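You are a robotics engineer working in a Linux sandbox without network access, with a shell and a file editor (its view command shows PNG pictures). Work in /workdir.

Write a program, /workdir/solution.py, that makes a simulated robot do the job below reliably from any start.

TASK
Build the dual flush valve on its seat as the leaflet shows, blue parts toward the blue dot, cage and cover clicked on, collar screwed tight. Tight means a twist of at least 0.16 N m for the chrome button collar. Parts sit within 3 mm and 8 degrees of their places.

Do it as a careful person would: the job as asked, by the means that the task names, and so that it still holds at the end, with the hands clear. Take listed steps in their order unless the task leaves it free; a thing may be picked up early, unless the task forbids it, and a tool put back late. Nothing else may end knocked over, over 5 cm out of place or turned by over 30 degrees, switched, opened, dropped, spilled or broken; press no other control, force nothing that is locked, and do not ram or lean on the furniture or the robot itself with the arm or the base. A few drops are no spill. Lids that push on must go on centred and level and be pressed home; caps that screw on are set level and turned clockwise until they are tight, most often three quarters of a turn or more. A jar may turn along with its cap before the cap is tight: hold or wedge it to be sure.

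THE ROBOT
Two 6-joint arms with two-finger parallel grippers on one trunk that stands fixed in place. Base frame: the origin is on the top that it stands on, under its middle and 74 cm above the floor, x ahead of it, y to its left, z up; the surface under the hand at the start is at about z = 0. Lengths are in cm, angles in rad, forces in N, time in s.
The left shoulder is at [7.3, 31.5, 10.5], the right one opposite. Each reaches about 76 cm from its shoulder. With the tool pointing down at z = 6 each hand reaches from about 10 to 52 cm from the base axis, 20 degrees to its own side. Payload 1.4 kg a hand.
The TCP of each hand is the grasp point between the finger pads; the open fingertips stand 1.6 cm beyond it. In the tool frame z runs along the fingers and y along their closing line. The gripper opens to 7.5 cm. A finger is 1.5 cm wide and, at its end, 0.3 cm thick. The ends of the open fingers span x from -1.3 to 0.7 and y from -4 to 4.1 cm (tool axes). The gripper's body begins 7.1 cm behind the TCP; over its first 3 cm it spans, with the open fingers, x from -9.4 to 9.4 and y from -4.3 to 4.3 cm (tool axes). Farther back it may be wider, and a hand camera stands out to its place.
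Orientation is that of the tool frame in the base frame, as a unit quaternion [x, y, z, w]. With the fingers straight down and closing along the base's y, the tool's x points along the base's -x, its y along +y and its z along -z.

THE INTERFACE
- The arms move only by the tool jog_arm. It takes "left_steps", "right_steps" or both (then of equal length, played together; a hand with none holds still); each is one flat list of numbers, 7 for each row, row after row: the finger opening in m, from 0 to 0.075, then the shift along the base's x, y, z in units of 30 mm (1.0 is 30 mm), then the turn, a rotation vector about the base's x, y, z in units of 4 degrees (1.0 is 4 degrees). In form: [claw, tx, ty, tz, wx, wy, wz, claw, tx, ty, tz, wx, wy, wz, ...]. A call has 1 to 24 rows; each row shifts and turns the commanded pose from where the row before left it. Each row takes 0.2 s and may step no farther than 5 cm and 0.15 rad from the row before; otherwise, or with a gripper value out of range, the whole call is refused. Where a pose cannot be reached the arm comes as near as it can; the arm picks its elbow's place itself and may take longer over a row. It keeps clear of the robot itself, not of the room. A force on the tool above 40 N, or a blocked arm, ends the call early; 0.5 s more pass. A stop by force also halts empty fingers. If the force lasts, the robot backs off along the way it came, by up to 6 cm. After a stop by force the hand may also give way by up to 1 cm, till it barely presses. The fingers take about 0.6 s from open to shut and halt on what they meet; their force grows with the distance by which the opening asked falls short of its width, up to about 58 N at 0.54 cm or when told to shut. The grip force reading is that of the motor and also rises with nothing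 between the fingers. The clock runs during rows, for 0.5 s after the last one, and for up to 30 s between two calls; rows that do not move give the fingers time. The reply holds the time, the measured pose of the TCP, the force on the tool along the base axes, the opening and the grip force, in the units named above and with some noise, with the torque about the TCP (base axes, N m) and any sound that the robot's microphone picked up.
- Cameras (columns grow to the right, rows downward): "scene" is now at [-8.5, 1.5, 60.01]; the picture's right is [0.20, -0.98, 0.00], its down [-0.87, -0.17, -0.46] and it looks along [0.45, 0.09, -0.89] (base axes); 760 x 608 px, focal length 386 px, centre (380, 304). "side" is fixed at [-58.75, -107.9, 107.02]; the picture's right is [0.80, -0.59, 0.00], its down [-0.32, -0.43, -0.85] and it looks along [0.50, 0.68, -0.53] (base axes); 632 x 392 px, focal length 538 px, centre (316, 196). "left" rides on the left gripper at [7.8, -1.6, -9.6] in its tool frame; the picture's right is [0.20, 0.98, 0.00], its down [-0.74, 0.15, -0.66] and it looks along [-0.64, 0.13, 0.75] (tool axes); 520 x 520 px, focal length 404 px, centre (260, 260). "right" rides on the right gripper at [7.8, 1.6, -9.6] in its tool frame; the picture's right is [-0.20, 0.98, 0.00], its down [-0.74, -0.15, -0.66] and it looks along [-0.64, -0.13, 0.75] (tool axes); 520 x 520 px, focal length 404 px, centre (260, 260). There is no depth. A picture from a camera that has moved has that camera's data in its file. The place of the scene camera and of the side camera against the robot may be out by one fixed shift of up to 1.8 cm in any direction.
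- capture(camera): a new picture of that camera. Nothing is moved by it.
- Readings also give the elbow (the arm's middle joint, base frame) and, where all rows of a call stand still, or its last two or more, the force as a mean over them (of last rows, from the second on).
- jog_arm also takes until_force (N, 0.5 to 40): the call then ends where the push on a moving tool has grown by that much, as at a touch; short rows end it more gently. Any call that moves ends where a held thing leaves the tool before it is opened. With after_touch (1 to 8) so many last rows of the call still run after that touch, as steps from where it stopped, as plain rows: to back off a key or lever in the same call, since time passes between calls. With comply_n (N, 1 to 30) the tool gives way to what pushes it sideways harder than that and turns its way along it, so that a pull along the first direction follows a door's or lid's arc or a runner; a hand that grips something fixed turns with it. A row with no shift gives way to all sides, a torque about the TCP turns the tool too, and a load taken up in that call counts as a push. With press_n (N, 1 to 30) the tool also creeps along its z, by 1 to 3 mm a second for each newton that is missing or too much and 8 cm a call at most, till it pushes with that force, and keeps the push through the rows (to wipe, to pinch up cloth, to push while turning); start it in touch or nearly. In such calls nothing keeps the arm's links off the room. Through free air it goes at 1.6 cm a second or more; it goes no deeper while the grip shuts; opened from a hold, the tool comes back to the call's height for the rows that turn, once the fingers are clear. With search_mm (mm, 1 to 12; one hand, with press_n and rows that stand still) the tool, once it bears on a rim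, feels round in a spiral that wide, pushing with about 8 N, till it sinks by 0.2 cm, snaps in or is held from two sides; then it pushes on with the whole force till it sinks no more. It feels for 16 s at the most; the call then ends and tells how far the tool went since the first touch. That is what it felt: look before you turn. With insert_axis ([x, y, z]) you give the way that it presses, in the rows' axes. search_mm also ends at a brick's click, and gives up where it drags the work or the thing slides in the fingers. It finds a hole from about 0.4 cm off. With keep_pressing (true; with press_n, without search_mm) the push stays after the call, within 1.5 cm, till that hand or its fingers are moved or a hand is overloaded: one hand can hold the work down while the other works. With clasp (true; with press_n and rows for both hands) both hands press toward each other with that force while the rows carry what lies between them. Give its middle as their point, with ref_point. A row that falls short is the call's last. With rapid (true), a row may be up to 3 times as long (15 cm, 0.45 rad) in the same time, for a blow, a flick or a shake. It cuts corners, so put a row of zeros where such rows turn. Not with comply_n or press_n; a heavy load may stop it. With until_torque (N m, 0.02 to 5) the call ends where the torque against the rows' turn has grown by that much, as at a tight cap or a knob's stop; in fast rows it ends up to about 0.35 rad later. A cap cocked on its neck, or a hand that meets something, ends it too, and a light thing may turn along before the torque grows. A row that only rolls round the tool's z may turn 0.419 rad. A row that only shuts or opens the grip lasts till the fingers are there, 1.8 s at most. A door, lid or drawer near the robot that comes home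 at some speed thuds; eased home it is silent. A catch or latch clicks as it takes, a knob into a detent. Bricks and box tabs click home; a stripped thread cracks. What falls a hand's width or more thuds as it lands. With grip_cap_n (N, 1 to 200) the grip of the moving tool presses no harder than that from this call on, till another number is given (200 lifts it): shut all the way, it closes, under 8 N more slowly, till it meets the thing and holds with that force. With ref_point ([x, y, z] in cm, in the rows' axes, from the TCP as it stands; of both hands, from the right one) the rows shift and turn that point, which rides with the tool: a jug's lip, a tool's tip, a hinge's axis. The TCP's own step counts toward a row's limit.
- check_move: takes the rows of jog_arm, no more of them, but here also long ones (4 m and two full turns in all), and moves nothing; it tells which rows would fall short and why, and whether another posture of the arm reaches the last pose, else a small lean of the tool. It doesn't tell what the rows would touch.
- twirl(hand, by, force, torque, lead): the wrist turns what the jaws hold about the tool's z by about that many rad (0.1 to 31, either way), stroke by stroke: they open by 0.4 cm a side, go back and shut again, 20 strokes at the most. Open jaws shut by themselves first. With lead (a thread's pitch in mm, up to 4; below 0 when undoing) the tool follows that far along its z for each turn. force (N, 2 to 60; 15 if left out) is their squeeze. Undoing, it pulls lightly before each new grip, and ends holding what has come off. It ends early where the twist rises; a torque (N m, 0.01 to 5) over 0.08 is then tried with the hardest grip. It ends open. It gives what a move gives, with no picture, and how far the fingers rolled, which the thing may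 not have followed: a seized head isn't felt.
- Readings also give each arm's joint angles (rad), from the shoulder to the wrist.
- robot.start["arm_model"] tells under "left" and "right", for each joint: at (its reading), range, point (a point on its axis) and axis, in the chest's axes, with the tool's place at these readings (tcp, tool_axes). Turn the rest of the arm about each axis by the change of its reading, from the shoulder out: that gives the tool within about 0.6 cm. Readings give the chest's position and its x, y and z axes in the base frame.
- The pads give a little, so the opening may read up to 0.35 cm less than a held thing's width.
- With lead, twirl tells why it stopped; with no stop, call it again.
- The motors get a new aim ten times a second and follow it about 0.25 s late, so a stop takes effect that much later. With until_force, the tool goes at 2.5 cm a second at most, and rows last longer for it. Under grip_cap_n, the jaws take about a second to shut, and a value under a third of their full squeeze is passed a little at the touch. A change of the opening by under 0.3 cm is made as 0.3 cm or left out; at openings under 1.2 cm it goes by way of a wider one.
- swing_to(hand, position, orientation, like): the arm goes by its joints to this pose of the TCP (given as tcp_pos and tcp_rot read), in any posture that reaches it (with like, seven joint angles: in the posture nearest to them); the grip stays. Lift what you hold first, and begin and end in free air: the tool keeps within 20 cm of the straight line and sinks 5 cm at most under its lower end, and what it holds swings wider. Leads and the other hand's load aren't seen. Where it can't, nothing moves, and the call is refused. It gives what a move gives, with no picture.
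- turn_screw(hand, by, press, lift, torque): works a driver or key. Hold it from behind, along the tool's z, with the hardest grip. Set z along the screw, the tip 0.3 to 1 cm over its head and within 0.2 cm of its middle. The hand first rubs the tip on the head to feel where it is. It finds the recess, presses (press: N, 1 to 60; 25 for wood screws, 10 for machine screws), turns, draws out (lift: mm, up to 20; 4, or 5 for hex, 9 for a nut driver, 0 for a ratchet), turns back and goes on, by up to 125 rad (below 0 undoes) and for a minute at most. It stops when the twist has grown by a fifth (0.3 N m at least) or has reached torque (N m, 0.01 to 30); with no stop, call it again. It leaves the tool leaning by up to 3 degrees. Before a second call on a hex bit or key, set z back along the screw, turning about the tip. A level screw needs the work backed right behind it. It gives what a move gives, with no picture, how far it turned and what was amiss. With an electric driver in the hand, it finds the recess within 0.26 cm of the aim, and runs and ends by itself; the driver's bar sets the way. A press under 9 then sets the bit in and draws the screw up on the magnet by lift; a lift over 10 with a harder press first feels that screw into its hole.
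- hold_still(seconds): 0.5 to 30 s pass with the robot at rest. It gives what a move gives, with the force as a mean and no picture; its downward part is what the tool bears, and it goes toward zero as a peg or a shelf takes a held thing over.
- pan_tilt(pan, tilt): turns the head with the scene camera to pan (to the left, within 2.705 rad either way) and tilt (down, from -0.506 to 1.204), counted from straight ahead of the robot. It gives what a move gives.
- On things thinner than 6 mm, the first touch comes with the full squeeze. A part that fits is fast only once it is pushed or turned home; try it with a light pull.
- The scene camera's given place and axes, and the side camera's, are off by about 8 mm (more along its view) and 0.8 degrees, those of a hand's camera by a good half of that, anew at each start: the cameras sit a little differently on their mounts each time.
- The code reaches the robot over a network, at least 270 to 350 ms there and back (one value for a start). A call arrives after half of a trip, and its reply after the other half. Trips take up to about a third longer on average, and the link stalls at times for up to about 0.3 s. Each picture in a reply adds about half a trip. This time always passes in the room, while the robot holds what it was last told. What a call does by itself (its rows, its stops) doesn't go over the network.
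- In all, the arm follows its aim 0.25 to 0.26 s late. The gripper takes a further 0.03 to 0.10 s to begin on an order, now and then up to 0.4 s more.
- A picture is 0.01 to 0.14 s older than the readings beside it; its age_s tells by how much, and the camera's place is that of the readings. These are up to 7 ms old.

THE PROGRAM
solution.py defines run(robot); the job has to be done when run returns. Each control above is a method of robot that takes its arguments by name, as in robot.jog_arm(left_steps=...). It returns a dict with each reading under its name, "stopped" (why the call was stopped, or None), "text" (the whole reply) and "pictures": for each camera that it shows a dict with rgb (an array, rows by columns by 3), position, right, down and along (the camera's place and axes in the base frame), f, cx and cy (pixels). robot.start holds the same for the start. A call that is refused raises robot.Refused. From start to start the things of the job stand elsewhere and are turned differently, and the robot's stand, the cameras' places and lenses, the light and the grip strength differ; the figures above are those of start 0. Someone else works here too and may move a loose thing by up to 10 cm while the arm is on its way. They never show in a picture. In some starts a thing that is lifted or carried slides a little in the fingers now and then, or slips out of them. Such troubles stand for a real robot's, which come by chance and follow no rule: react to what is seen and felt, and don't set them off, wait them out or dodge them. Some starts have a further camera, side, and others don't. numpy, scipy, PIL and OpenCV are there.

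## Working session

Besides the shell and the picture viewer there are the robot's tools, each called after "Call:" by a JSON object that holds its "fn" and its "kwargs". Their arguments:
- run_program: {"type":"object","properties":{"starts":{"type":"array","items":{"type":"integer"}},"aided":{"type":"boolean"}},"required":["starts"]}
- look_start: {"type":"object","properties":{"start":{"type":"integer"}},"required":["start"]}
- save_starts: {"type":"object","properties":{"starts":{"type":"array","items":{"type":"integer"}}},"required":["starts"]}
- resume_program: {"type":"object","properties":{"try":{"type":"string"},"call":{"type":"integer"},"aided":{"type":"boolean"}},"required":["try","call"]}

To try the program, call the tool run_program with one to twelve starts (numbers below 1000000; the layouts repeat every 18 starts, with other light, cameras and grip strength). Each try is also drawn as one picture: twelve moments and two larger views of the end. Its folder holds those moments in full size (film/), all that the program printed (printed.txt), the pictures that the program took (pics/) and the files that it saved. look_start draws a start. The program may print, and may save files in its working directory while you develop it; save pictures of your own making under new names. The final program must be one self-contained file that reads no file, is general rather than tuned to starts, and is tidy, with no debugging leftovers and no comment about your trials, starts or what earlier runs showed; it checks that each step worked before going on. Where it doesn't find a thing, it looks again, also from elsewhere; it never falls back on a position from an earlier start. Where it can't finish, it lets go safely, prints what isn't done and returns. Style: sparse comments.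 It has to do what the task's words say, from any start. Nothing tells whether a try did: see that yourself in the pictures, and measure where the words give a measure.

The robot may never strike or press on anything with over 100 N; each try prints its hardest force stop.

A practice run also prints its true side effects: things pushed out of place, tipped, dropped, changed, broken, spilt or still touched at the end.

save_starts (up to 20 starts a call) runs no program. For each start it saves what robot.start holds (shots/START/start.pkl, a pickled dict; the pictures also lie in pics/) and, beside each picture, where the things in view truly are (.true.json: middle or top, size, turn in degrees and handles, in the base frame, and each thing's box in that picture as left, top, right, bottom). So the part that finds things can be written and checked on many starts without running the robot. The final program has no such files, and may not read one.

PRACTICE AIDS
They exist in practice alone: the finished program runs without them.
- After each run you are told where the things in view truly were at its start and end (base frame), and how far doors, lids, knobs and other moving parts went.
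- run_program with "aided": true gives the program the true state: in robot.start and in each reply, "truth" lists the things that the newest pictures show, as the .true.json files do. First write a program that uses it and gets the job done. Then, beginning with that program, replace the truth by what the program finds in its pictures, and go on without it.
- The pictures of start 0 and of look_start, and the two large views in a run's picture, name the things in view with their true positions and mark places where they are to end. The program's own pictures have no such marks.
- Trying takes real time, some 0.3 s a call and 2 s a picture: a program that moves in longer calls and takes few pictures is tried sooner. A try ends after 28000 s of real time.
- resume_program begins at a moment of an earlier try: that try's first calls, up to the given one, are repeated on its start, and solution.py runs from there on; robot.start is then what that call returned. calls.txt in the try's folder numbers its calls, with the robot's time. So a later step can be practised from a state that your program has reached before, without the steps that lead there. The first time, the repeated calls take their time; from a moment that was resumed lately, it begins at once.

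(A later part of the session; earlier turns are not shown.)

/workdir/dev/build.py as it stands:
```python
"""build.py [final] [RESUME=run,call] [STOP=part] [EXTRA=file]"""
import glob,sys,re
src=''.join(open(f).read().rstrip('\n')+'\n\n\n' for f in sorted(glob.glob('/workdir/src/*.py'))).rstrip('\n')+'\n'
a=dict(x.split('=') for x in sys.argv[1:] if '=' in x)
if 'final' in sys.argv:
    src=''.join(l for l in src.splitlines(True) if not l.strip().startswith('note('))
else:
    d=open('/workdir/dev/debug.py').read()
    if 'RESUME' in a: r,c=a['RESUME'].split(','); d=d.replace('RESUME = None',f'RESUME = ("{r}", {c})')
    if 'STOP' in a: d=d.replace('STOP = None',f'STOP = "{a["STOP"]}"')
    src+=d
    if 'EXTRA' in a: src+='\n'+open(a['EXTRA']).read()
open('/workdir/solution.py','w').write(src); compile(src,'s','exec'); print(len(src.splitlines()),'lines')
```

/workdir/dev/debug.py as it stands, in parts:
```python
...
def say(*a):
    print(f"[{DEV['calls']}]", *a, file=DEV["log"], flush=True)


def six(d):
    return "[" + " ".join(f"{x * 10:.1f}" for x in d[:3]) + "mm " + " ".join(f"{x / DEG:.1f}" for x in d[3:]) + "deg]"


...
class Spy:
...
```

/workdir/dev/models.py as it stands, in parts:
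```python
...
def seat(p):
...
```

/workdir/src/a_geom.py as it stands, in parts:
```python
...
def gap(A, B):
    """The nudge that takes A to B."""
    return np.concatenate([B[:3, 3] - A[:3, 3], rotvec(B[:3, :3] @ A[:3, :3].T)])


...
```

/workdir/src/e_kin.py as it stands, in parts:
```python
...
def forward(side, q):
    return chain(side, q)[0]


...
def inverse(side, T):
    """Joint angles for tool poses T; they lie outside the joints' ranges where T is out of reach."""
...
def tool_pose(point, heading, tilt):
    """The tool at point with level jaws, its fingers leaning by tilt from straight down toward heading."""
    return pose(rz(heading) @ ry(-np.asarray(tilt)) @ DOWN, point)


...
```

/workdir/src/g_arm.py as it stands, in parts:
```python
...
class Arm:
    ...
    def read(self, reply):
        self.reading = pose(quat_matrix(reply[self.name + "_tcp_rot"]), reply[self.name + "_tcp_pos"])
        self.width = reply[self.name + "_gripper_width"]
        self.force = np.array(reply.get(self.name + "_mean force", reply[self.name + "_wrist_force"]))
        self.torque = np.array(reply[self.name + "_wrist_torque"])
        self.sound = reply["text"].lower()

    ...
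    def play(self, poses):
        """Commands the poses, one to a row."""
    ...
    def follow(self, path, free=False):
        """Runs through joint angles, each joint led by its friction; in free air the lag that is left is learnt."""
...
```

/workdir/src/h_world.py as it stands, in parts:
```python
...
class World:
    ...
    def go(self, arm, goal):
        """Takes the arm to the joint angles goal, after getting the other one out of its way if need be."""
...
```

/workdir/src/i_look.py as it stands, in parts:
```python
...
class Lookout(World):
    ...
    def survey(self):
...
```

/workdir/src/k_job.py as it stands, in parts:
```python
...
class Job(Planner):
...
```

```bash
cd /workdir && grep -v settle runs/013_start0/log.txt | cut -c1-250
```

```text
[4] search {'low': {}}
[36] calibrated 10 seat [28.93 17.75  1.6 ] [[-43, 9, -11, 6, -19, -63, 0, -7, -8, 7, -11, 2, 2, 0], [12, 24, -39, -58, -26, 15, 0, -5, 0, -11, -14, -2, -2, 2]] rms [0.7 0.9 0.4mm 0.1 0.1 0.1deg]
[42] search {'low': {'washer': 0.0, 'cage': 0.48, 'blue push rod': 0.0, 'green button': 0.51}}
[44] search {'low': {'washer': 0.0, 'cage': 0.48, 'blue push rod': 0.28, 'green button': 0.51}}
[46] search {'low': {'washer': 0.49, 'cage': 0.48, 'blue push rod': 0.28, 'green button': 0.54}}
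[50] search {'low': {'washer': 0.49, 'cage': 0.48, 'blue push rod': 0.28, 'green button': 0.54}}
[52] search {'low': {'washer': 0.49, 'cage': 0.48, 'blue push rod': 0.28, 'green button': 0.54}}
[58] search {'low': {'washer': 0.49, 'cage': 0.48, 'blue push rod': 0.28, 'green button': 0.54}}
[60] search {'low': {'washer': 0.49, 'cage': 0.5, 'blue push rod': 0.41, 'green button': 0.54}}
[60] found {'leaflet': [59.0, 26.3], 'seat': [28.9, 17.7], 'rod stand': [23.5, -6.1], 'nest': [31.2, 32.9], 'washer': [21.0, 48.7], 'lift tube': [40.1, 28.9], 'cage': [49.6, -19.0], 'blue float': [16.6, 6.7], 'green float': [15.1, 20.1], 'cover': [38
[60] ===== washer 84s
[60] plan washer left cost 0.8+1.2 tilt -0 tcp z 2.00 at [20.98 48.72  0.  ] 0.15 []
[62] inspect washer score 0.71 edges 0.64 167 moved [-3.7 4.1 2.2mm 0.8 0.2 0.0deg] z 0.22
[64]   at grasp {} [0.9 -0.6 0.2mm -0.1 0.2 -0.1deg] F [0.3 0.3 0.5] M [-0.03  0.06 -0.03] w 7.01 []
[65]   gripped {}  F [0.14 0.17 0.86] M [-0.06  0.01 -0.01] w 4.61 []
[73] held washer own 0.69/160 0.62/43 base 0.68/414 0.66/292 grip [0.0 0.1 1.4mm 0.7 -0.3 0.1deg] local [-0.5 0.3 -0.4mm -0.0 -0.2 0.0deg]
[73]   hover washer [0.3 -0.7 1.8mm 1.0 -0.4 0.0deg]
[78] held washer own 0.67/158 0.60/43 base 0.69/420 0.66/294 grip [0.1 0.0 -0.1mm 0.1 -0.0 0.3deg] local [-0.7 0.5 -0.2mm -0.0 -0.2 0.0deg]
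[78]   hover washer [1.5 -1.6 0.5mm 0.3 0.0 0.0deg]
[83] held washer own 0.69/160 0.58/42 base 0.67/418 0.67/300 grip [-0.1 0.0 0.1mm 0.1 -0.1 -0.1deg] local [-0.7 0.2 -0.5mm -0.0 -0.2 -0.0deg]
[83]   hover washer [1.4 -2.4 -0.5mm 0.4 -0.1 0.0deg]
[88] held washer own 0.67/161 0.60/43 base 0.69/413 0.67/295 grip [0.1 -0.0 -0.1mm 0.0 0.0 0.1deg] local [-0.5 0.5 -0.3mm -0.0 -0.1 0.0deg]
[88]   hover washer [0.8 -3.5 0.9mm 0.3 -0.1 -0.0deg]
[93] held washer own 0.67/161 0.59/43 base 0.69/408 0.67/294 grip [-0.1 0.0 0.1mm -0.1 -0.1 0.6deg] local [-0.6 0.7 -0.5mm -0.1 -0.1 0.0deg]
[93]   hover washer [0.2 -3.4 1.6mm 0.3 -0.1 -0.0deg]
[94]   lowered {'level': np.float64(0.15)} [0.2 4.3 1.6mm -0.3 0.3 0.1deg] F [1.4 0.1 3.3] M [ 0.06  0.08 -0.01] w 4.61 []
[96] held washer own 0.63/157 0.61/43 base 0.67/428 0.66/284 grip [0.1 -0.1 -0.0mm -0.0 0.5 0.7deg] local [-0.3 1.2 -0.6mm -0.1 -0.1 0.1deg]
[96]   hover washer [0.9 -3.6 -1.7mm -0.0 -0.5 0.6deg]
[100] placed washer own 0.72/179 0.69/57 base 0.72/453 0.66/292
[100]   result washer [-1.2 3.4 2.4mm 5.2 1.0 -0.0deg]
[100] ===== lift tube 123s
[100] plan lift tube left cost 0.0+0.0 tilt 10 tcp z 7.20 at [40.12 28.93  0.  ] 0.0 []
[102] inspect lift tube score 0.69 edges 0.68 167 moved [-1.4 3.6 3.9mm 0.4 -0.9 0.0deg] z 0.39
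[104]   at grasp {} [-1.3 -2.1 -0.7mm 0.1 -0.5 0.0deg] F [ 0.1 -0.4  1.2] M [ 0.01  0.   -0.04] w 4.4 []
[105]   gripped {}  F [0.13 0.1  0.87] M [0.04 0.01 0.01] w 2.1 []
[113] held lift tube own 0.60/159 0.53/72 base 0.67/75 0.71/51 grip [0.1 -0.0 3.5mm 0.1 1.1 -0.0deg] local [-0.1 0.7 0.0mm -0.1 -0.2 0.0deg]
[113]   hover lift tube [0.5 1.4 4.0mm -0.4 -1.4 -0.1deg]
[118] held lift tube own 0.59/159 0.50/73 base 0.70/74 0.71/55 grip [0.0 -0.1 -0.1mm 0.0 -0.1 -0.0deg] local [0.1 0.5 0.0mm -0.1 -0.2 0.0deg]
[118]   hover lift tube [-0.5 -0.5 0.3mm 0.2 -0.3 -0.0deg]
[119]   lowered {'level': np.float64(0.0)} [0.9 0.7 0.7mm -0.0 0.6 0.2deg] F [ 1.7 -2.1  4.3] M [0.04 0.02 0.  ] w 2.1 []
[121] held lift tube own 0.56/159 0.49/70 base 0.62/99 0.72/36 grip [-0.2 0.1 0.2mm -0.1 -0.0 0.0deg] local [0.0 0.8 -0.4mm -0.0 -0.2 0.2deg]
[121]   hover lift tube [0.4 -0.4 -0.6mm 0.1 -0.4 0.0deg]
[125] placed lift tube own 0.62/176 0.48/89 base 0.61/100 0.72/36
[125]   result lift tube [-0.3 0.4 0.5mm -0.2 0.2 0.0deg]
[125] ===== cage 146s
[125] plan cage left cost 1.2+7.3 tilt -45 tcp z 8.19 at [ 53.72 -22.19   3.57]  [(array([12., 58.]), np.float64(1.0))]
[129] inspect cage score 0.49 edges 0.59 416 moved [2.3 1.8 7.4mm -0.8 -0.7 0.5deg] z 4.31
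[131]   at grasp {} [-2.9 0.4 -3.3mm 0.7 0.3 -0.4deg] F [-2.1  1.7  0. ] M [-0.04 -0.03  0.  ] w 6.9 []
[132]   gripped {}  F [-2.58  3.42 -0.15] M [-0.05 -0.06  0.  ] w 5.5 []
[137] held cage own 0.60/327 base  grip [-1.1 0.6 -0.5mm -1.0 -0.2 0.3deg] local [0.0 0.0 0.0mm 0.0 0.0 0.0deg]
[139]   set down {} [-2.9 0.1 -7.0mm -0.7 0.4 0.2deg] F [-0.1 -0.2  4.5] M [-0.04  0.14  0.04] w 5.5 []
[143] plan cage left cost 0.3+0.6 tilt 20 tcp z 8.38 at [12.43 57.77  0.  ] 0.0 []
[145] inspect cage score 0.44 edges 0.68 428 moved [0.3 3.5 4.6mm 1.5 1.0 -0.6deg] z 0.46
[147]   at grasp {} [0.6 0.2 -1.2mm 0.3 0.1 -0.2deg] F [ 0.5 -0.1  1.3] M [-0.03  0.07  0.05] w 6.91 []
[148]   gripped {}  F [ 0.56 -0.28  2.18] M [-0.03  0.09  0.03] w 5.52 []
[158] held cage own 0.64/424 0.60/292 base 0.78/84 0.72/296 grip [-0.5 0.2 1.0mm -0.1 0.4 -0.2deg] local [-0.0 1.2 -0.3mm -0.5 -0.4 -0.0deg]
[158]   hover cage [3.3 -1.3 0.4mm -1.0 -0.9 -0.3deg]
[163] held cage own 0.63/423 0.59/270 base 0.80/85 0.72/296 grip [-0.0 0.0 -0.0mm -0.0 -0.0 -0.0deg] local [0.2 0.8 0.0mm -0.4 -0.4 -0.0deg]
[163]   hover cage [5.0 -3.0 -0.5mm -0.0 -0.7 -0.0deg]
[168] held cage own 0.63/423 0.62/269 base 0.78/83 0.72/296 grip [0.0 -0.0 -0.0mm 0.0 0.0 0.0deg] local [0.3 0.7 0.1mm -0.4 -0.4 -0.0deg]
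[168]   hover cage [3.5 -2.6 0.4mm -0.2 -0.6 0.1deg]
[173] held cage own 0.63/420 0.60/271 base 0.80/87 0.73/296 grip [-0.0 0.0 0.0mm -0.0 -0.0 0.0deg] local [0.0 0.4 -0.1mm -0.3 -0.4 -0.0deg]
[173]   hover cage [3.1 -2.6 -1.6mm 0.1 -0.7 0.3deg]
[178] held cage own 0.64/422 0.60/269 base 0.81/81 0.72/296 grip [-0.0 0.0 0.0mm -0.0 0.0 0.0deg] local [0.2 0.6 -0.0mm -0.3 -0.4 0.0deg]
[178]   hover cage [3.6 -2.5 -1.1mm -0.0 -0.7 0.2deg]
[179]   lowered {'level': 7.1} [-1.3 2.2 0.9mm 0.1 0.9 0.0deg] F [ 2.3 -1.   0.4] M [-0.02  0.    0.02] w 5.52 []
[181] held cage own 0.63/422 0.61/289 base 0.70/95 0.73/295 grip [0.0 -0.0 -0.0mm -0.0 -0.0 -0.0deg] local [0.3 1.2 -0.0mm -0.3 -0.4 0.1deg]
[181]   hover cage [3.6 -2.4 -0.7mm -0.1 -0.9 0.2deg]
[182]   lowered {'level': np.float64(0.0)} [-1.2 2.7 6.8mm -0.2 0.5 0.1deg] F [0.1 0.4 7.7] M [ 0.04  0.16 -0.03] w 5.52 []
[184] held cage own 0.59/390 0.69/238 base 0.73/160 0.72/245 grip [0.2 -0.1 -0.1mm 0.1 0.2 -0.0deg] local [0.3 1.1 -0.4mm -0.0 -0.0 0.2deg]
[184]   hover cage [2.9 -2.3 -7.0mm 0.3 -0.2 0.2deg]
[185]   pressed {'force': 8} [-2.1 3.0 6.3mm 0.2 0.6 0.0deg] F [ 0.85 -0.18 14.75] M [ 0.    0.16 -0.06] w 5.52 []
[186]   pressed {'force': 16} [-2.1 4.0 4.0mm 0.3 0.8 0.2deg] F [ 0.05 -0.39 19.98] M [-0.04  0.14 -0.07] w 5.52 []
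[187]   pressed {'force': 24} [-5.1 5.5 0.8mm 0.7 1.5 0.2deg] F [ 0.91 -0.87 24.26] M [-0.07  0.09 -0.05] w 5.52 []
[188]   pressed {'force': 32} [-5.2 5.9 0.2mm 0.9 1.5 0.1deg] F [ 1.62 -0.91 31.58] M [-0.06  0.13 -0.06] w 5.52 []
[193] placed cage own 0.69/227 0.70/252 base 0.79/60 0.72/240
[193]   result cage [-1.1 0.4 4.7mm -2.9 3.2 -1.4deg]
[193] ===== blue float 226s
[193] plan blue float left cost 0.3+1.7 tilt 25 tcp z 3.86 at [16.65  6.67 -0.  ] 0.6 []
[197] inspect blue float score 0.69 edges 0.65 116 moved [0.7 -2.0 0.9mm -0.3 0.0 -0.0deg] z 0.09
[199]   at grasp {} [-1.1 -1.8 0.2mm -0.4 -0.0 -0.4deg] F [-0.5  0.1  0.8] M [ 0.03 -0.01  0.03] w 5.82 []
[200]   gripped {}  F [-0.11 -0.16  0.77] M [0.04 0.01 0.  ] w 3.31 []
[209] held blue float own 0.48/111 0.52/48 base 0.65/225 0.69/343 grip [-0.7 0.0 1.2mm 0.2 0.0 -0.1deg] local [-0.8 2.1 -0.3mm -0.5 -0.5 0.1deg]
[209]   hover blue float [0.8 2.8 -1.4mm -0.4 -0.5 0.0deg]
[214] held blue float own 0.48/110 0.53/47 base 0.67/224 0.71/343 grip [0.1 -0.0 -0.1mm 0.1 0.0 -0.0deg] local [-0.8 1.8 -0.2mm -0.5 -0.5 0.1deg]
[214]   hover blue float [1.8 -0.5 -2.8mm 0.2 -0.0 -0.0deg]
[219] held blue float own 0.49/110 0.50/48 base 0.67/224 0.70/344 grip [-0.0 0.0 0.0mm -0.0 -0.0 0.0deg] local [-0.9 1.9 -0.4mm -0.4 -0.5 0.1deg]
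[219]   hover blue float [1.5 -0.4 -3.4mm 0.0 0.1 -0.0deg]
[224] held blue float own 0.49/111 0.51/48 base 0.66/225 0.69/344 grip [-0.0 0.0 0.0mm -0.0 -0.0 0.0deg] local [-0.6 1.8 -0.4mm -0.5 -0.5 0.0deg]
[224]   hover blue float [2.0 0.9 -1.3mm 0.0 0.1 -0.0deg]
[229] held blue float own 0.49/113 0.56/48 base 0.65/224 0.69/343 grip [0.0 0.0 0.0mm -0.1 0.0 0.0deg] local [-0.8 1.9 -0.3mm -0.5 -0.5 0.1deg]
[229]   hover blue float [1.8 0.8 -3.1mm 0.2 0.1 -0.0deg]
[230]   lowered {'level': 6.44} [-1.5 -2.1 9.8mm -0.4 -1.4 -0.1deg] F [ 1.3 -0.1  5.7] M [0.03 0.03 0.01] w 3.31 []
[232] held blue float own 0.48/111 0.48/46 base 0.66/223 0.70/336 grip [-0.0 0.0 -0.0mm -0.0 -0.0 0.0deg] local [-0.5 1.8 -1.0mm -0.4 -0.4 0.0deg]
[232]   hover blue float [1.5 1.2 -10.2mm 0.4 1.5 -0.1deg]
[233]   lowered {'level': np.float64(0.6)} [13.3 -13.3 30.9mm -4.4 -6.1 -0.8deg] F [-2.7  0.8 20.7] M [-0.03  0.05 -0.1 ] w 3.33 []
[235] held blue float own 0.06/117 0.09/29 base 0.36/213 0.61/320 grip [2.4 -2.4 -1.9mm 1.4 4.0 -0.6deg] local [4.9 2.3 -2.5mm 0.6 2.0 -0.0deg]
[235]   hover blue float [-8.3 15.2 -33.5mm 2.3 5.8 0.8deg]
[239] placed blue float own 0.01/107 0.03/42 base 0.31/213 0.36/309
[239]   result blue float [-1.3 0.2 1.9mm -0.8 -0.7 0.1deg]
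[239] ===== green float 276s
[239] plan green float left cost 0.1+0.6 tilt 10 tcp z 2.30 at [15.1  20.13  0.  ] 0.0 []
[243] inspect green float score 0.82 edges 0.82 102 moved [-0.9 -1.9 0.8mm 0.1 0.0 0.0deg] z 0.08
[245]   at grasp {} [-1.0 -0.7 -0.1mm -0.7 -0.2 -0.4deg] F [-0.2 -1.3  0.3] M [0.01 0.02 0.03] w 5.22 []
[246]   gripped {}  F [-0.51 -0.27  0.66] M [-0.01 -0.01  0.03] w 2.86 []
[255] held green float own 0.75/99 0.37/22 base 0.17/141 0.28/213 grip [0.5 0.0 1.0mm -0.0 0.5 0.0deg] local [-3.4 -2.3 0.1mm 0.5 -1.4 0.6deg]
[255]   hover green float [-0.6 -2.8 1.5mm -0.3 -2.3 0.1deg]
[260] held green float own 0.75/99 0.49/26 base 0.07/149 0.28/214 grip [0.0 -0.0 -0.0mm 0.0 0.0 -0.0deg] local [-1.2 -1.6 -0.2mm 0.1 -0.7 0.2deg]
[260]   hover green float [3.2 -0.6 -1.3mm -0.3 0.5 -0.0deg]
[264] held green float own 0.74/99 0.50/21 base 0.14/140 0.29/214 grip [-0.1 0.0 0.1mm -0.0 -0.0 0.0deg] local [-2.7 -3.2 -0.4mm 0.6 -1.1 0.5deg]
[264]   hover green float [-0.6 -2.2 -0.4mm 0.4 -1.1 0.0deg]
[269] held green float own 0.75/99 0.52/22 base 0.13/145 0.29/213 grip [0.0 0.0 -0.1mm -0.1 -0.0 0.0deg] local [-2.4 -3.0 0.1mm 0.8 -1.1 0.4deg]
[269]   hover green float [1.7 0.1 0.6mm 0.1 -0.2 0.0deg]
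[274] held green float own 0.75/100 0.37/22 base 0.21/141 0.30/213 grip [-0.0 0.0 0.0mm -0.0 0.0 0.0deg] local [-3.7 -2.8 -0.4mm 0.6 -1.5 0.8deg]
[274]   hover green float [-0.7 0.2 -0.5mm -0.1 -0.8 0.0deg]
[275]   lowered {'level': 6.44} [0.5 -1.0 5.6mm -0.6 -0.5 -0.1deg] F [ 1.3 -1.9  4.8] M [ 0.01  0.03 -0.04] w 2.86 []
[277] held green float own 0.75/100 0.40/21 base 0.15/141 0.28/202 grip [0.0 -0.0 -0.1mm 0.0 -0.0 0.0deg] local [-2.4 -2.7 -0.4mm 0.7 -1.2 0.6deg]
[277]   hover green float [0.3 0.5 -5.7mm 0.6 0.3 -0.3deg]
[278]   lowered {'level': np.float64(0.0)} [2.4 -0.2 1.9mm 0.1 -0.5 0.0deg] F [ 0.6 -0.3  0.8] M [0.07 0.04 0.02] w 2.86 []
[280] held green float own 0.00/38 0.51/23 base 0.04/151 0.16/124 grip [-0.7 -0.3 -1.0mm -0.2 1.1 0.0deg] local [0.5 0.5 0.3mm 0.0 0.2 -0.0deg]
[280]   hover green float [0.9 2.8 -2.3mm -1.9 1.6 -1.0deg]
[284] placed green float own 0.46/53 0.49/45 base 0.39/120 0.23/178
[284]   result green float [2.1 -0.8 -4.8mm 2.9 -2.0 -0.1deg]
[284] ===== cover 326s
[284] plan cover left cost 0.6+0.3 tilt 15 tcp z 2.91 at [37.98 50.73 -0.  ] 0.0 []
[287] inspect cover score 0.65 edges 0.76 341 moved [-2.5 7.4 3.4mm 2.0 0.1 0.4deg] z 0.34
[289]   at grasp {} [-0.3 0.9 0.6mm 0.2 -0.1 -0.2deg] F [0.3 0.2 1.1] M [0.01 0.02 0.01] w 6.96 []
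[290]   gripped {}  F [-0.99 -0.91  1.56] M [ 0.03 -0.02 -0.06] w 4.64 []
[299] held cover own 0.56/343 0.53/111 base 0.13/224 0.30/256 grip [1.0 0.1 0.1mm -0.4 0.3 0.2deg] local [-2.6 -3.4 0.0mm 0.8 -1.1 0.8deg]
[299]   hover cover [1.6 -4.6 -6.2mm 0.6 -0.8 1.2deg]
[304] held cover own 0.56/344 0.64/116 base 0.06/207 0.26/258 grip [-0.1 0.0 0.1mm 0.1 0.0 0.1deg] local [-0.3 -2.0 -0.8mm 0.2 -0.5 -0.0deg]
[304]   hover cover [-1.9 -0.2 -7.2mm -0.5 2.1 -0.4deg]
[309] held cover own 0.56/344 0.64/114 base 0.09/204 0.26/260 grip [0.1 -0.0 -0.0mm 0.0 0.1 0.0deg] local [-0.2 -1.9 -1.0mm 0.1 -0.5 -0.0deg]
[309]   hover cover [-4.2 -0.4 -6.6mm 0.3 1.8 0.1deg]
[314] held cover own 0.57/343 0.63/115 base 0.09/208 0.27/260 grip [-0.0 -0.0 0.0mm 0.0 0.1 0.0deg] local [0.2 -1.5 -1.3mm -0.1 -0.5 -0.1deg]
[314]   hover cover [-3.7 0.4 -6.8mm 0.2 1.4 0.1deg]
[319] held cover own 0.57/344 0.63/115 base 0.07/207 0.27/261 grip [0.1 -0.0 -0.1mm -0.0 0.1 -0.0deg] local [0.4 -0.8 -0.8mm -0.0 -0.3 -0.0deg]
[319]   hover cover [-4.6 0.9 -6.4mm 0.7 2.3 0.1deg]
[320]   lowered {'level': 0.6000000000000001} [5.3 -0.6 21.9mm -1.7 -4.1 0.1deg] F [ 1.6  2.7 13.5] M [ 0.01  0.37 -0.07] w 4.64 []
[322] held cover own 0.57/342 0.34/117 base 0.05/201 0.25/263 grip [0.8 -0.0 -0.3mm 0.0 2.8 -0.1deg] local [-2.1 -3.3 0.5mm 0.9 -0.6 -1.0deg]
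[322]   hover cover [-8.6 -0.4 -20.5mm 1.2 1.5 -0.8deg]
[323]   lowered {'level': np.float64(0.0)} [7.2 -1.5 26.9mm -2.1 -5.3 0.1deg] F [ 1.3  1.3 16.4] M [-0.02  0.42 -0.07] w 4.66 []
[325] held cover own 0.55/336 0.11/122 base 0.03/197 0.26/263 grip [0.5 -0.0 -0.1mm -0.0 2.2 -0.2deg] local [-3.7 -0.1 3.6mm 0.5 -0.3 -1.0deg]
[325]   hover cover [-12.3 3.6 -22.3mm 0.3 1.0 -0.9deg]
[326]   pressed {'force': 8} [6.7 -1.9 20.5mm -2.0 -4.5 0.2deg] F [ 0.24  3.03 22.28] M [-0.15  0.5  -0.03] w 4.66 []
[327]   pressed {'force': 16} [6.4 -2.2 18.0mm -2.0 -3.9 0.3deg] F [ 0.44  2.28 26.77] M [-0.18  0.61 -0.01] w 4.66 []
[328]   pressed {'force': 24} [8.3 -5.1 14.5mm -2.8 -3.4 0.3deg] F [ 0.79  1.37 30.51] M [-0.26  0.63 -0.01] w 4.66 []
[329]    REPLY None ['heard: thud']
[329]   pressed {'force': 32} [15.7 -6.2 -29.2mm -0.1 0.2 0.7deg] F [ 4.62 -3.22 11.1 ] M [-0.11 -0.07  0.1 ] w 4.51 ['heard: thud']
[334] placed cover own 0.06/330 0.12/132 base 0.26/135 0.32/194
[334]   result cover [0.4 0.6 -3.4mm -0.0 4.6 -3.0deg]
[334] ===== blue push rod 394s
[334] Traceback (most recent call last):
  File "solution.py", line 1897, in run
    real_run(Spy(robot))
  File "solution.py", line 1761, in run
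    job.build(part)
  File "solution.py", line 1749, in build
    arm, goal, release = self.pick(part)
  File "solution.py", line 1657, in pick
    arm, T, G, goal, release = self.plan(part)
  File "solution.py", line 1639, in plan
    raise Trouble(f"no grasp brings the {part.name} to its place")
<run_path>.Trouble: no grasp brings the blue push rod to its place
[334] end 395s
```

View /workdir/runs/013_start0/film.png

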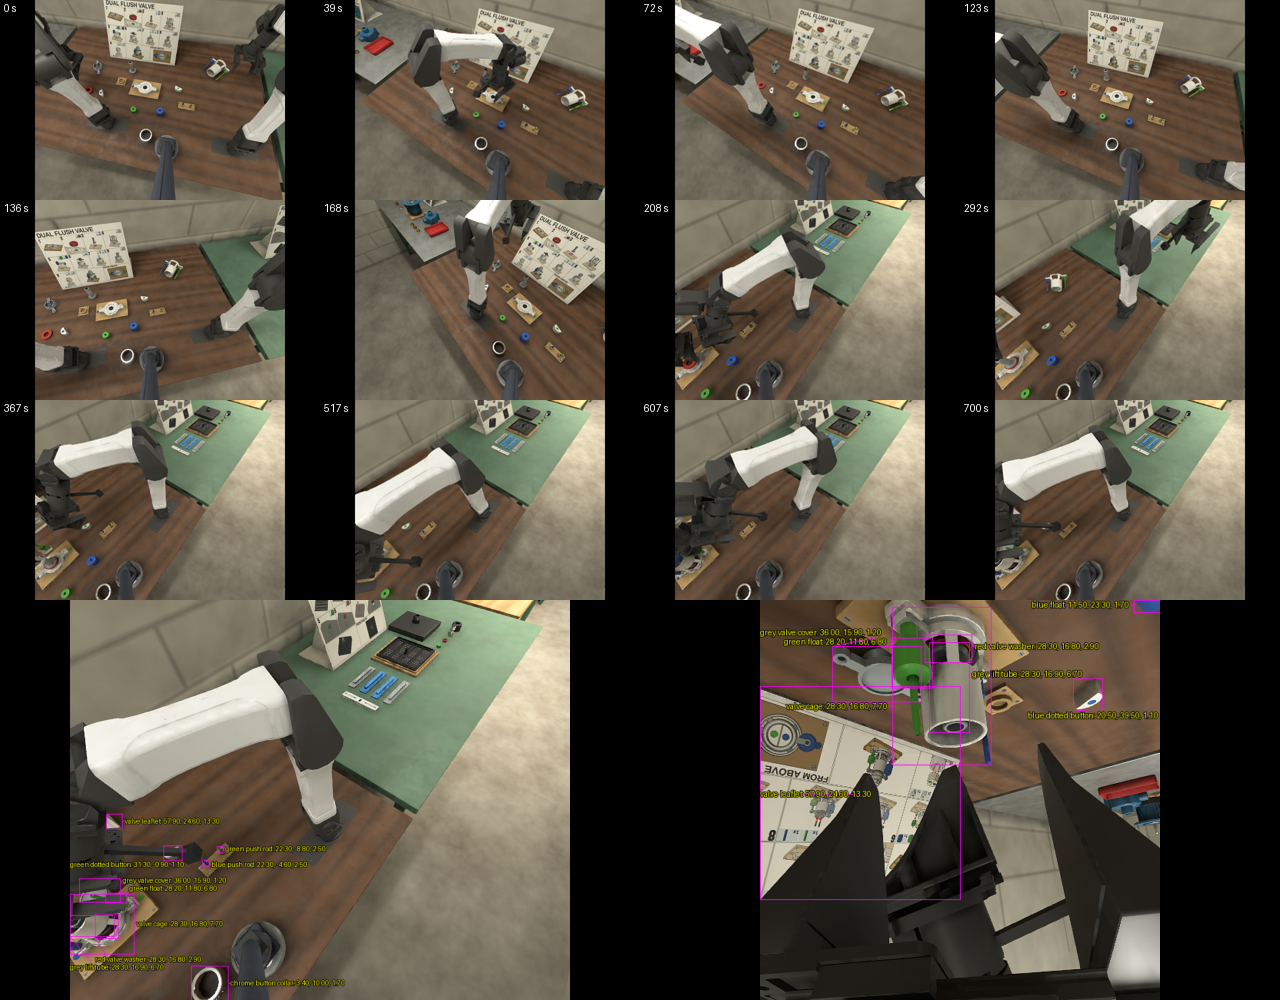

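```bash
cd /workdir && grep settle runs/013_start0/log.txt | sed 's/array//g; s/F \[.*//' | cut -c1-200 | head -48; grep -v settle runs/013_start3/log.txt | cut -c1-200 | grep -v "search\|held"
```

```text
[69]   settle {'q': ([-2.4, -6.4, 11. , -4.6, -0.6, -1.8]), 'run_up': ([ 20.,  20.,  33., -40.,  20.,  20.])} [-1.5 1.5 -0.8mm -0.0 0.0 0.0deg] 
[70]   settle {'q': ([-5.7, -0.6,  9.8, -5.5, -1.7, -8.9]), 'run_up': ([ 20.,  20.,  33., -40.,  20.,  20.])} [-0.8 2.2 -2.0mm 0.0 0.2 -0.2deg] 
[71]   settle {'q': ([-6.6, -1.7,  5.9, -4.1, -6.9, -4. ]), 'run_up': ([ 20.,  20.,  33., -40.,  20.,  20.])} [-0.3 1.0 -0.9mm -0.3 0.2 0.1deg] 
[74]   settle {'q': ([-1.8,  2. ,  3.8, -3.8, -2.1, -5.8]), 'run_up': ([ 20.,  20.,  34., -40.,  20.,  20.])} [-0.1 0.5 -1.4mm -0.1 0.2 -0.2deg] 
[75]   settle {'q': ([-6.4, -3.1,  2. ,  1.8, -5.9, -4.5]), 'run_up': ([ 20.,  20.,  34., -40.,  20.,  20.])} [-0.4 1.2 0.4mm -0.3 0.2 0.1deg] 
[76]   settle {'q': ([-5.6, -7.3,  9.7, -4.9, -2.8, -5.7]), 'run_up': ([ 20.,  20.,  34., -40.,  20.,  20.])} [-0.7 1.8 -0.4mm -0.2 -0.0 -0.0deg] 
[79]   settle {'q': ([ -5.9,  -0.9,   5.5,  -2.1,  -1.1, -10.5]), 'run_up': ([ 20.,  20.,  34., -40.,  20.,  20.])} [-0.2 2.1 -0.9mm 0.0 0.2 -0.3deg] 
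[80]   settle {'q': ([-7.9,  1.6,  2. , -1.2, -1.1, -6.2]), 'run_up': ([ 20.,  20.,  34., -40.,  20.,  20.])} [0.6 2.1 -0.8mm 0.0 0.2 0.1deg] 
[81]   settle {'q': ([-7.3, -7.3,  6.6,  0.6, -2.5, -5.7]), 'run_up': ([ 20.,  20.,  34., -40.,  20.,  20.])} [-0.8 2.4 0.5mm -0.1 0.1 0.1deg] 
[84]   settle {'q': ([-8.1, -0. ,  5.3, -2.4, -1.6, -6.4]), 'run_up': ([ 20.,  20.,  34., -40.,  20.,  20.])} [0.0 2.4 -1.2mm 0.0 0.2 0.1deg] 
[85]   settle {'q': ([-11.2,  -5. ,   9.3,  -4.5,  -4.8,  -9.7]), 'run_up': ([ 20.,  20.,  34., -40.,  20.,  20.])} [-0.2 3.0 -0.9mm -0.2 0.1 0.1deg] 
[86]   settle {'q': ([-13.8,  -6.6,  11.6,  -5.2,  -4.8, -12.2]), 'run_up': ([ 20.,  20.,  34., -40.,  20.,  20.])} [-0.2 3.9 -0.9mm -0.2 0.1 0.1deg] 
[89]   settle {'q': ([-13.8,  -8.4,  11.9,  -4.5,  -6.7, -14.4]), 'run_up': ([ 20.,  20.,  34., -40.,  20.,  20.])} [-0.5 3.8 -0.5mm -0.4 0.1 -0.0deg] 
[90]   settle {'q': ([-12.8,  -2.6,   6.8,  -0.3,  -4. , -13.3]), 'run_up': ([ 20.,  20.,  34., -40.,  20.,  20.])} [-0.2 3.8 -0.7mm -0.1 0.3 -0.0deg] 
[91]   settle {'q': ([-14.4,  -2.6,   9.6,  -6.1,  -7.3, -13.1]), 'run_up': ([ 20.,  20.,  34., -40.,  20.,  20.])} [0.2 3.4 -1.5mm -0.3 0.2 0.1deg] 
[109]   settle {'q': ([-3.5,  8.3, -1.6,  3.2,  0.1, -6.8]), 'run_up': ([ 20.,  20.,  40., -40.,  20.,  20.])} [0.3 1.2 -1.5mm 0.3 0.5 -0.2deg] 
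[110]   settle {'q': ([-3.4,  2.1, -1.3,  4.2, -2.2, -2.5]), 'run_up': ([ 20.,  20.,  40., -40.,  20.,  20.])} [-0.3 0.9 -0.1mm 0.1 0.3 0.0deg] 
[111]   settle {'q': ([-0.6,  4.8, -4.3,  2.2, -3. ,  2.2]), 'run_up': ([ 20.,  20.,  40., -40.,  20.,  20.])} [0.3 -0.7 -0.2mm -0.1 0.2 0.1deg] 
[114]   settle {'q': ([-0.3,  7.2, -4.5,  0.6, -1.8, -3.5]), 'run_up': ([ 20.,  20.,  40., -40.,  20.,  20.])} [0.9 -0.6 -0.7mm 0.0 0.2 -0.2deg] 
[115]   settle {'q': ([-4.8,  6. , -5.8,  3.4, -6.7, -5.7]), 'run_up': ([ 20.,  20.,  40., -40.,  20.,  20.])} [0.8 -0.0 -0.1mm -0.2 0.4 -0.1deg] 
[116]   settle {'q': ([-6.2,  5.8, -4.5,  1.1, -4.2, -4.9]), 'run_up': ([ 20.,  20.,  40., -40.,  20.,  20.])} [1.3 0.5 -0.3mm -0.1 0.2 0.0deg] 
[154]   settle {'q': ([-1.6, -1.4, -4.5, 12.1, -0. , -1.8]), 'run_up': ([ 20., -20.,  40., -40.,  20.,  20.])} [-1.8 1.4 1.2mm 0.2 0.3 -0.0deg] 
[155]   settle {'q': ([-6. , -2.3, -0.6, 11.7, -5.3, -5.6]), 'run_up': ([ 20., -20.,  40., -40.,  20.,  20.])} [-2.1 2.0 0.4mm 0.0 0.5 -0.0deg] 
[156]   settle {'q': ([-3.7, -2.9, -0.2,  9.4, -2.4, -1.8]), 'run_up': ([ 20., -20.,  40., -40.,  20.,  20.])} [-1.9 1.6 0.5mm 0.1 0.4 0.1deg] 
[159]   settle {'q': ([-5.1,  3.1, -8.5, 14.8, -4.9, -1.6]), 'run_up': ([ 20., -20.,  40., -40.,  20.,  20.])} [-1.4 1.3 1.1mm 0.0 0.6 0.1deg] 
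[160]   settle {'q': ([-4.3, -1. , -0. , 12.4, -2.8, -1.4]), 'run_up': ([ 20., -20.,  40., -40.,  20.,  20.])} [-2.4 1.9 -0.2mm 0.2 0.6 0.1deg] 
[161]   settle {'q': ([-2.6,  0.3, -6.8, 19.6, -2.8, -2.6]), 'run_up': ([ 20., -20.,  40., -40.,  20.,  20.])} [-3.0 1.8 1.1mm 0.2 0.7 -0.0deg] 
[164]   settle {'q': ([-4.7,  6.7, -8.4, 15.6, -4.9, -1.2]), 'run_up': ([ 20., -20.,  40., -40.,  20.,  20.])} [-1.3 1.1 0.2mm 0.1 0.8 0.1deg] 
[165]   settle {'q': ([-1.5,  6.6, -8.8, 16. , -2.6, -2.9]), 'run_up': ([ 20., -20.,  40., -40.,  20.,  20.])} [-1.5 0.8 0.3mm 0.2 0.7 -0.1deg] 
[166]   settle {'q': ([-4.4,  1.8, -2.8, 13.1, -3.3, -3.8]), 'run_up': ([ 20., -20.,  40., -40.,  20.,  20.])} [-1.9 1.7 -0.1mm 0.2 0.6 -0.0deg] 
[169]   settle {'q': ([-7. ,  4.5, -4.1, 13.4, -7.8, -5.7]), 'run_up': ([ 20., -20.,  40., -40.,  20.,  20.])} [-1.5 1.5 -0.3mm 0.0 0.8 -0.0deg] 
[170]   settle {'q': ([ -6. ,   3.7,  -7.1,  15.7,  -6.3, -11.1]), 'run_up': ([ 20., -20.,  40., -40.,  20.,  20.])} [-1.4 1.6 0.6mm 0.1 0.6 -0.4deg] 
[171]   settle {'q': ([ -8.2,   1.3, -10.2,  19.2,  -8.8, -11. ]), 'run_up': ([ 20., -20.,  40., -40.,  20.,  20.])} [-1.8 2.0 1.9mm -0.1 0.6 -0.3deg] 
[174]   settle {'q': ([-15. ,   3. ,  -5. ,  16.9,  -9.3, -10.5]), 'run_up': ([ 20., -20.,  40., -40.,  20.,  20.])} [-1.2 3.5 0.2mm 0.0 0.8 0.1deg] 
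[175]   settle {'q': ([ -4.4,   3.1, -10. ,  18.5,  -6.8,  -4.6]), 'run_up': ([ 20., -20.,  40., -40.,  20.,  20.])} [-2.0 1.2 1.5mm 0.0 0.7 -0.1deg] 
[176]   settle {'q': ([ -7.1,   5.5, -12.4,  20.8,  -7.6,  -7.3]), 'run_up': ([ 20., -20.,  40., -40.,  20.,  20.])} [-1.7 1.7 1.5mm 0.0 0.8 -0.1deg] 
[205]   settle {'q': ([ 1.9,  1.2, -9.2,  7.1, -0.4, -0.1]), 'run_up': ([ 20., -20.,  40., -40.,  20.,  20.])} [-0.0 -0.5 2.1mm -0.0 -0.1 -0.1deg] 
[206]   settle {'q': ([ 2.2, -4.8, -2.6,  5.9, -2.9, -1.3]), 'run_up': ([ 20., -20.,  40., -40.,  20.,  20.])} [-1.4 -0.8 1.8mm -0.2 -0.1 -0.2deg] 
[207]   settle {'q': ([ 3.6, -5.3, -4.4,  2.6,  0.2,  5.7]), 'run_up': ([ 20., -20.,  40., -40.,  20.,  20.])} [-0.6 -0.9 2.3mm -0.1 -0.3 0.1deg] 
[210]   settle {'q': ([-3. , -2.8, -7. ,  9.3, -3.8, -4.8]), 'run_up': ([ 20., -20.,  40., -40.,  20.,  20.])} [-0.8 0.2 2.4mm -0.2 -0.1 -0.1deg] 
[211]   settle {'q': ([ 6.9, -4.2, -4.6,  3.8,  1.9,  5.7]), 'run_up': ([ 20., -20.,  40., -40.,  20.,  20.])} [-1.0 -1.3 2.0mm 0.1 -0.1 -0.1deg] 
[212]   settle {'q': ([ 4.4, -4.9, -7.5,  6. ,  1. ,  6.5]), 'run_up': ([ 20., -20.,  40., -40.,  20.,  20.])} [-0.9 -0.9 2.9mm -0.0 -0.2 0.1deg] 
[215]   settle {'q': ([  3.1,   3.1, -12.6,   8.8,  -0.7,   3.2]), 'run_up': ([ 20., -20.,  40., -40.,  20.,  20.])} [0.1 -0.9 2.5mm -0.1 0.1 -0.0deg] 
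[216]   settle {'q': ([ 7.8, -6.4, -2.6,  1.3,  1.5,  6.4]), 'run_up': ([ 20., -20.,  40., -40.,  20.,  20.])} [-1.0 -1.6 2.0mm 0.0 -0.3 -0.1deg] 
[217]   settle {'q': ([  3.5,  -3.1, -11.3,   9.9,   2. ,   4.3]), 'run_up': ([ 20., -20.,  40., -40.,  20.,  20.])} [-0.8 -0.5 3.4mm 0.1 -0.2 0.0deg] 
[220]   settle {'q': ([  1.6,  -1. , -15.5,  12.4,  -1.1,   1.8]), 'run_up': ([ 20., -20.,  40., -40.,  20.,  20.])} [-0.3 -0.6 4.1mm -0.1 -0.2 -0.0deg] 
[221]   settle {'q': ([ 0.1, -2. , -6. ,  3.9, -4.4, -0.7]), 'run_up': ([ 20., -20.,  40., -40.,  20.,  20.])} [-0.0 -0.7 2.1mm -0.3 -0.2 -0.1deg] 
[222]   settle {'q': ([ 9.7, -7.9, -0. , -0.6,  1.8, 10.7]), 'run_up': ([ 20., -20.,  40., -40.,  20.,  20.])} [-1.4 -2.0 1.7mm 0.0 -0.2 0.0deg] 
[34] calibrated 10 seat [32.45 -8.39  1.57] [[-1, 22, -10, 34, -5, 52, -3, -9, -3, 10, -18, 0, 5, 2], [-9, 10, -2, 39, -15, -22, -1, -9, 5, -11, -11, 0, -5, 0]] rms [0.3 0.6 0.3mm 0.1 0.1 0.1deg]
[56] found {'leaflet': [62.3, -7.0], 'seat': [32.4, -8.4], 'rod stand': [29.1, -29.6], 'nest': [35.0, 6.6], 'washer': [12.5, 19.6], 'lift tube': [24.7, 31.4], 'cage': [41.8, -26.7], 'blue float': [19.
[56] ===== washer 84s
[56] plan washer left cost 0.8+1.9 tilt -0 tcp z 2.00 at [12.45 19.57 -0.  ] 0.15 []
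[58] inspect washer score 0.76 edges 0.71 167 moved [-1.6 2.8 1.8mm -0.1 0.2 0.0deg] z 0.18
[60]   at grasp {} [-0.4 0.6 1.3mm -0.3 -0.6 -0.0deg] F [-0.2 -0.2  5.8] M [ 0.18 -0.09 -0.01] w 6.99 []
[61]   gripped {}  F [0.71 0.76 1.79] M [ 0.06  0.06 -0.03] w 4.56 []
[70]   hover washer [1.7 0.7 0.3mm -0.3 0.3 -0.0deg]
[75]   hover washer [2.0 -4.1 5.6mm 0.0 -0.2 -0.0deg]
[80]   hover washer [1.1 -2.6 1.7mm -0.4 0.5 0.0deg]
[85]   hover washer [0.6 -1.6 -0.6mm -0.4 0.2 0.0deg]
[90]   hover washer [-0.4 -1.5 1.2mm -0.1 -0.6 -0.0deg]
[91]   lowered {'level': np.float64(0.15)} [0.6 0.5 1.2mm 0.2 0.2 0.2deg] F [ 2.  -4.3  5.6] M [ 0.12  0.15 -0.01] w 4.56 []
[93]   hover washer [-0.3 -2.5 -1.8mm 0.0 -0.1 -0.4deg]
[97] placed washer own 0.73/178 0.74/78 base 0.73/450 0.62/306
[97]   result washer [0.5 2.3 2.0mm 4.0 -0.0 -0.0deg]
[97] ===== lift tube 130s
[97] plan lift tube left cost 0.5+0.1 tilt 20 tcp z 4.58 at [24.75 31.38  0.  ] 0.0 []
[100] inspect lift tube score 0.53 edges 0.74 175 moved [-0.6 2.3 4.8mm 0.6 0.3 -0.0deg] z 0.48
[102]   at grasp {} [0.8 0.2 1.4mm 0.3 -0.5 -0.3deg] F [-0.2 -1.5  1.5] M [ 0.02 -0.01  0.05] w 4.35 []
[103]   gripped {}  F [-0.06  0.09  1.43] M [ 0.    0.07 -0.04] w 2.11 []
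[111]   hover lift tube [-0.2 -3.7 7.9mm -2.8 -0.8 -0.1deg]
[116]   hover lift tube [2.1 -1.5 1.7mm -1.5 0.6 0.0deg]
[121]   hover lift tube [-0.4 -3.4 1.9mm -0.4 0.2 0.0deg]
[126]   hover lift tube [1.3 -2.3 2.5mm -0.6 -0.1 -0.0deg]
[131]   hover lift tube [1.3 -3.1 1.9mm -0.7 -0.1 -0.0deg]
[132]   lowered {'level': np.float64(0.0)} [1.5 0.0 3.0mm -0.4 -0.4 0.0deg] F [-0.4  0.3  0.9] M [-0.03 -0.01  0.01] w 2.11 []
[134]   hover lift tube [-0.1 -0.3 -3.4mm 0.5 0.5 0.1deg]
[138] placed lift tube own 0.50/169 0.61/87 base 0.48/90 0.54/32
[138]   result lift tube [-0.8 -0.5 -0.2mm -0.5 1.1 0.1deg]
[138] ===== cage 174s
[138] plan cage right cost 1.1+7.9 tilt -55 tcp z 8.10 at [ 42.86 -21.69   3.57]  [(array([ 22., -54.]), np.float64(1.0))]
[140] inspect cage score 0.45 edges 0.68 461 moved [-0.5 -4.1 0.7mm -0.3 -0.3 -0.8deg] z 3.64
[142]   at grasp {} [-0.0 -0.0 -0.4mm -0.2 -0.1 -0.2deg] F [ 0.7 -1.1  0.9] M [-0.01  0.05 -0.01] w 6.9 []
[143]   gripped {}  F [ 0.82 -1.05  2.16] M [ 0.01  0.06 -0.01] w 5.53 []
[150]   set down {} [-1.1 1.8 -7.9mm 1.1 1.0 0.2deg] F [0.5 0.1 4. ] M [0.06 0.17 0.02] w 5.53 []
[154] plan cage right cost 0.6+0.3 tilt 20 tcp z 7.38 at [ 22.26 -54.61   0.  ] 0.0 []
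[156] inspect cage score 0.22 edges 0.57 397 moved [0.4 -2.8 4.2mm -1.4 0.4 0.6deg] z 0.42
[156] Traceback (most recent call last):
  File "solution.py", line 1897, in run
    real_run(Spy(robot))
  File "solution.py", line 1761, in run
    job.build(part)
  File "solution.py", line 1749, in build
    arm, goal, release = self.pick(part)
  File "solution.py", line 1661, in pick
    self.inspect(arm, part)
  File "solution.py", line 1435, in inspect
    raise Trouble(f"the {part.name} is not where it was seen")
<run_path>.Trouble: the cage is not where it was seen
[156] end 198s
```

```bash
cd /workdir && cat > dev/ex9.py <<'E'
def run(robot):
    job = Job(Spy(robot)); job.survey()
    arm = job.arms[0]
    T = tool_pose(job.seat.T[:3, 3] + [0, 0, 15], -0.3, 0.3); q = inverse(arm.side, T)
    job.go(arm, q)
    f = lambda: ((arm.q - q) * 1e3).round(1).tolist()
    p = lambda: six(gap(T, arm.T))
    run_up = np.array([20, 20, 30, -30, 20, 20]) / 1e3
    say("B zero rows")
    for i in range(6):
        arm.play([arm.aim]); say(f(), p())
    say("A repeat")
    for i in range(12):
        arm.follow([q - run_up, q - run_up, q - run_up / 2, q - run_up / 6, q]); a = f(), p()
        arm.read(job.robot.hold_still(seconds=1.0)); say(*a, "|", f())
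    say("C increments")
    c = inverse(arm.side, arm.aim)
    for i in range(10):
        c = c + np.sign(run_up) * 0.002
        arm.play([forward(arm.side, c)]); say(((arm.q - q - (i + 1) * 0.002 * np.sign(run_up)) * 1e3).round(1).tolist())
    say("D many zero rows")
    for i in range(6):
        arm.play([arm.aim] * 20); say(f(), p())
    say(arm.sound)
E
python3 dev/build.py RESUME=013_start0,60 EXTRA=dev/ex9.py
```

```text
1930 lines
```

Call:
{"fn": "resume_program", "kwargs": {"try": "013_start0", "call": 60}}

```text
start 0: the program ran to its end; ended at 268 s after 47 calls; force stops 0; side effects: none; picture: runs/014_start0/film.png
truly, at the start (base frame, cm): red valve washer middle [21.2, 47.9, 0.5], turned -165.0 degrees; grey lift tube middle [39.7, 27.7, 3.9], turned 123.0 degrees; blue float middle [15.9, 6.0, 2.1], turned -40.0 degrees; green float middle [14.7, 19.5, 1.3], turned 11.0 degrees; blue push rod middle [22.3, -4.6, 2.5], turned -90.0 degrees; blue dotted button middle [20.5, 39.5, 1.1], turned 121.0 degrees; green push rod middle [22.3, -8.8, 2.5], turned -90.0 degrees; green dotted button middle [31.3, -0.9, 1.1], turned 161.0 degrees; valve cage middle [47.7, -20.1, 3.1], turned -129.0 degrees; grey valve cover middle [38.1, 49.5, 1.2], turned -151.0 degrees; chrome button collar middle [3.4, 10.0, 1.7], turned 144.0 degrees
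truly, at the end (base frame, cm): red valve washer middle [21.2, 47.9, 0.5], turned -165.0 degrees; grey lift tube middle [39.7, 27.7, 3.9], turned 123.0 degrees; blue float middle [15.9, 6.0, 2.1], turned -40.0 degrees; green float middle [14.7, 19.5, 1.3], turned 11.0 degrees; blue push rod middle [22.3, -4.6, 2.5], turned -90.0 degrees; blue dotted button middle [20.5, 39.5, 1.1], turned 121.0 degrees; green push rod middle [22.3, -8.8, 2.5], turned -90.0 degrees; green dotted button middle [31.3, -0.9, 1.1], turned 161.0 degrees; valve cage middle [47.7, -20.1, 3.1], turned -129.0 degrees; grey valve cover middle [38.1, 49.5, 1.2], turned -151.0 degrees; chrome button collar middle [3.4, 10.0, 1.7], turned 144.0 degrees; valve leaflet middle [57.9, 24.6, 13.3], turned -89.0 degrees
```

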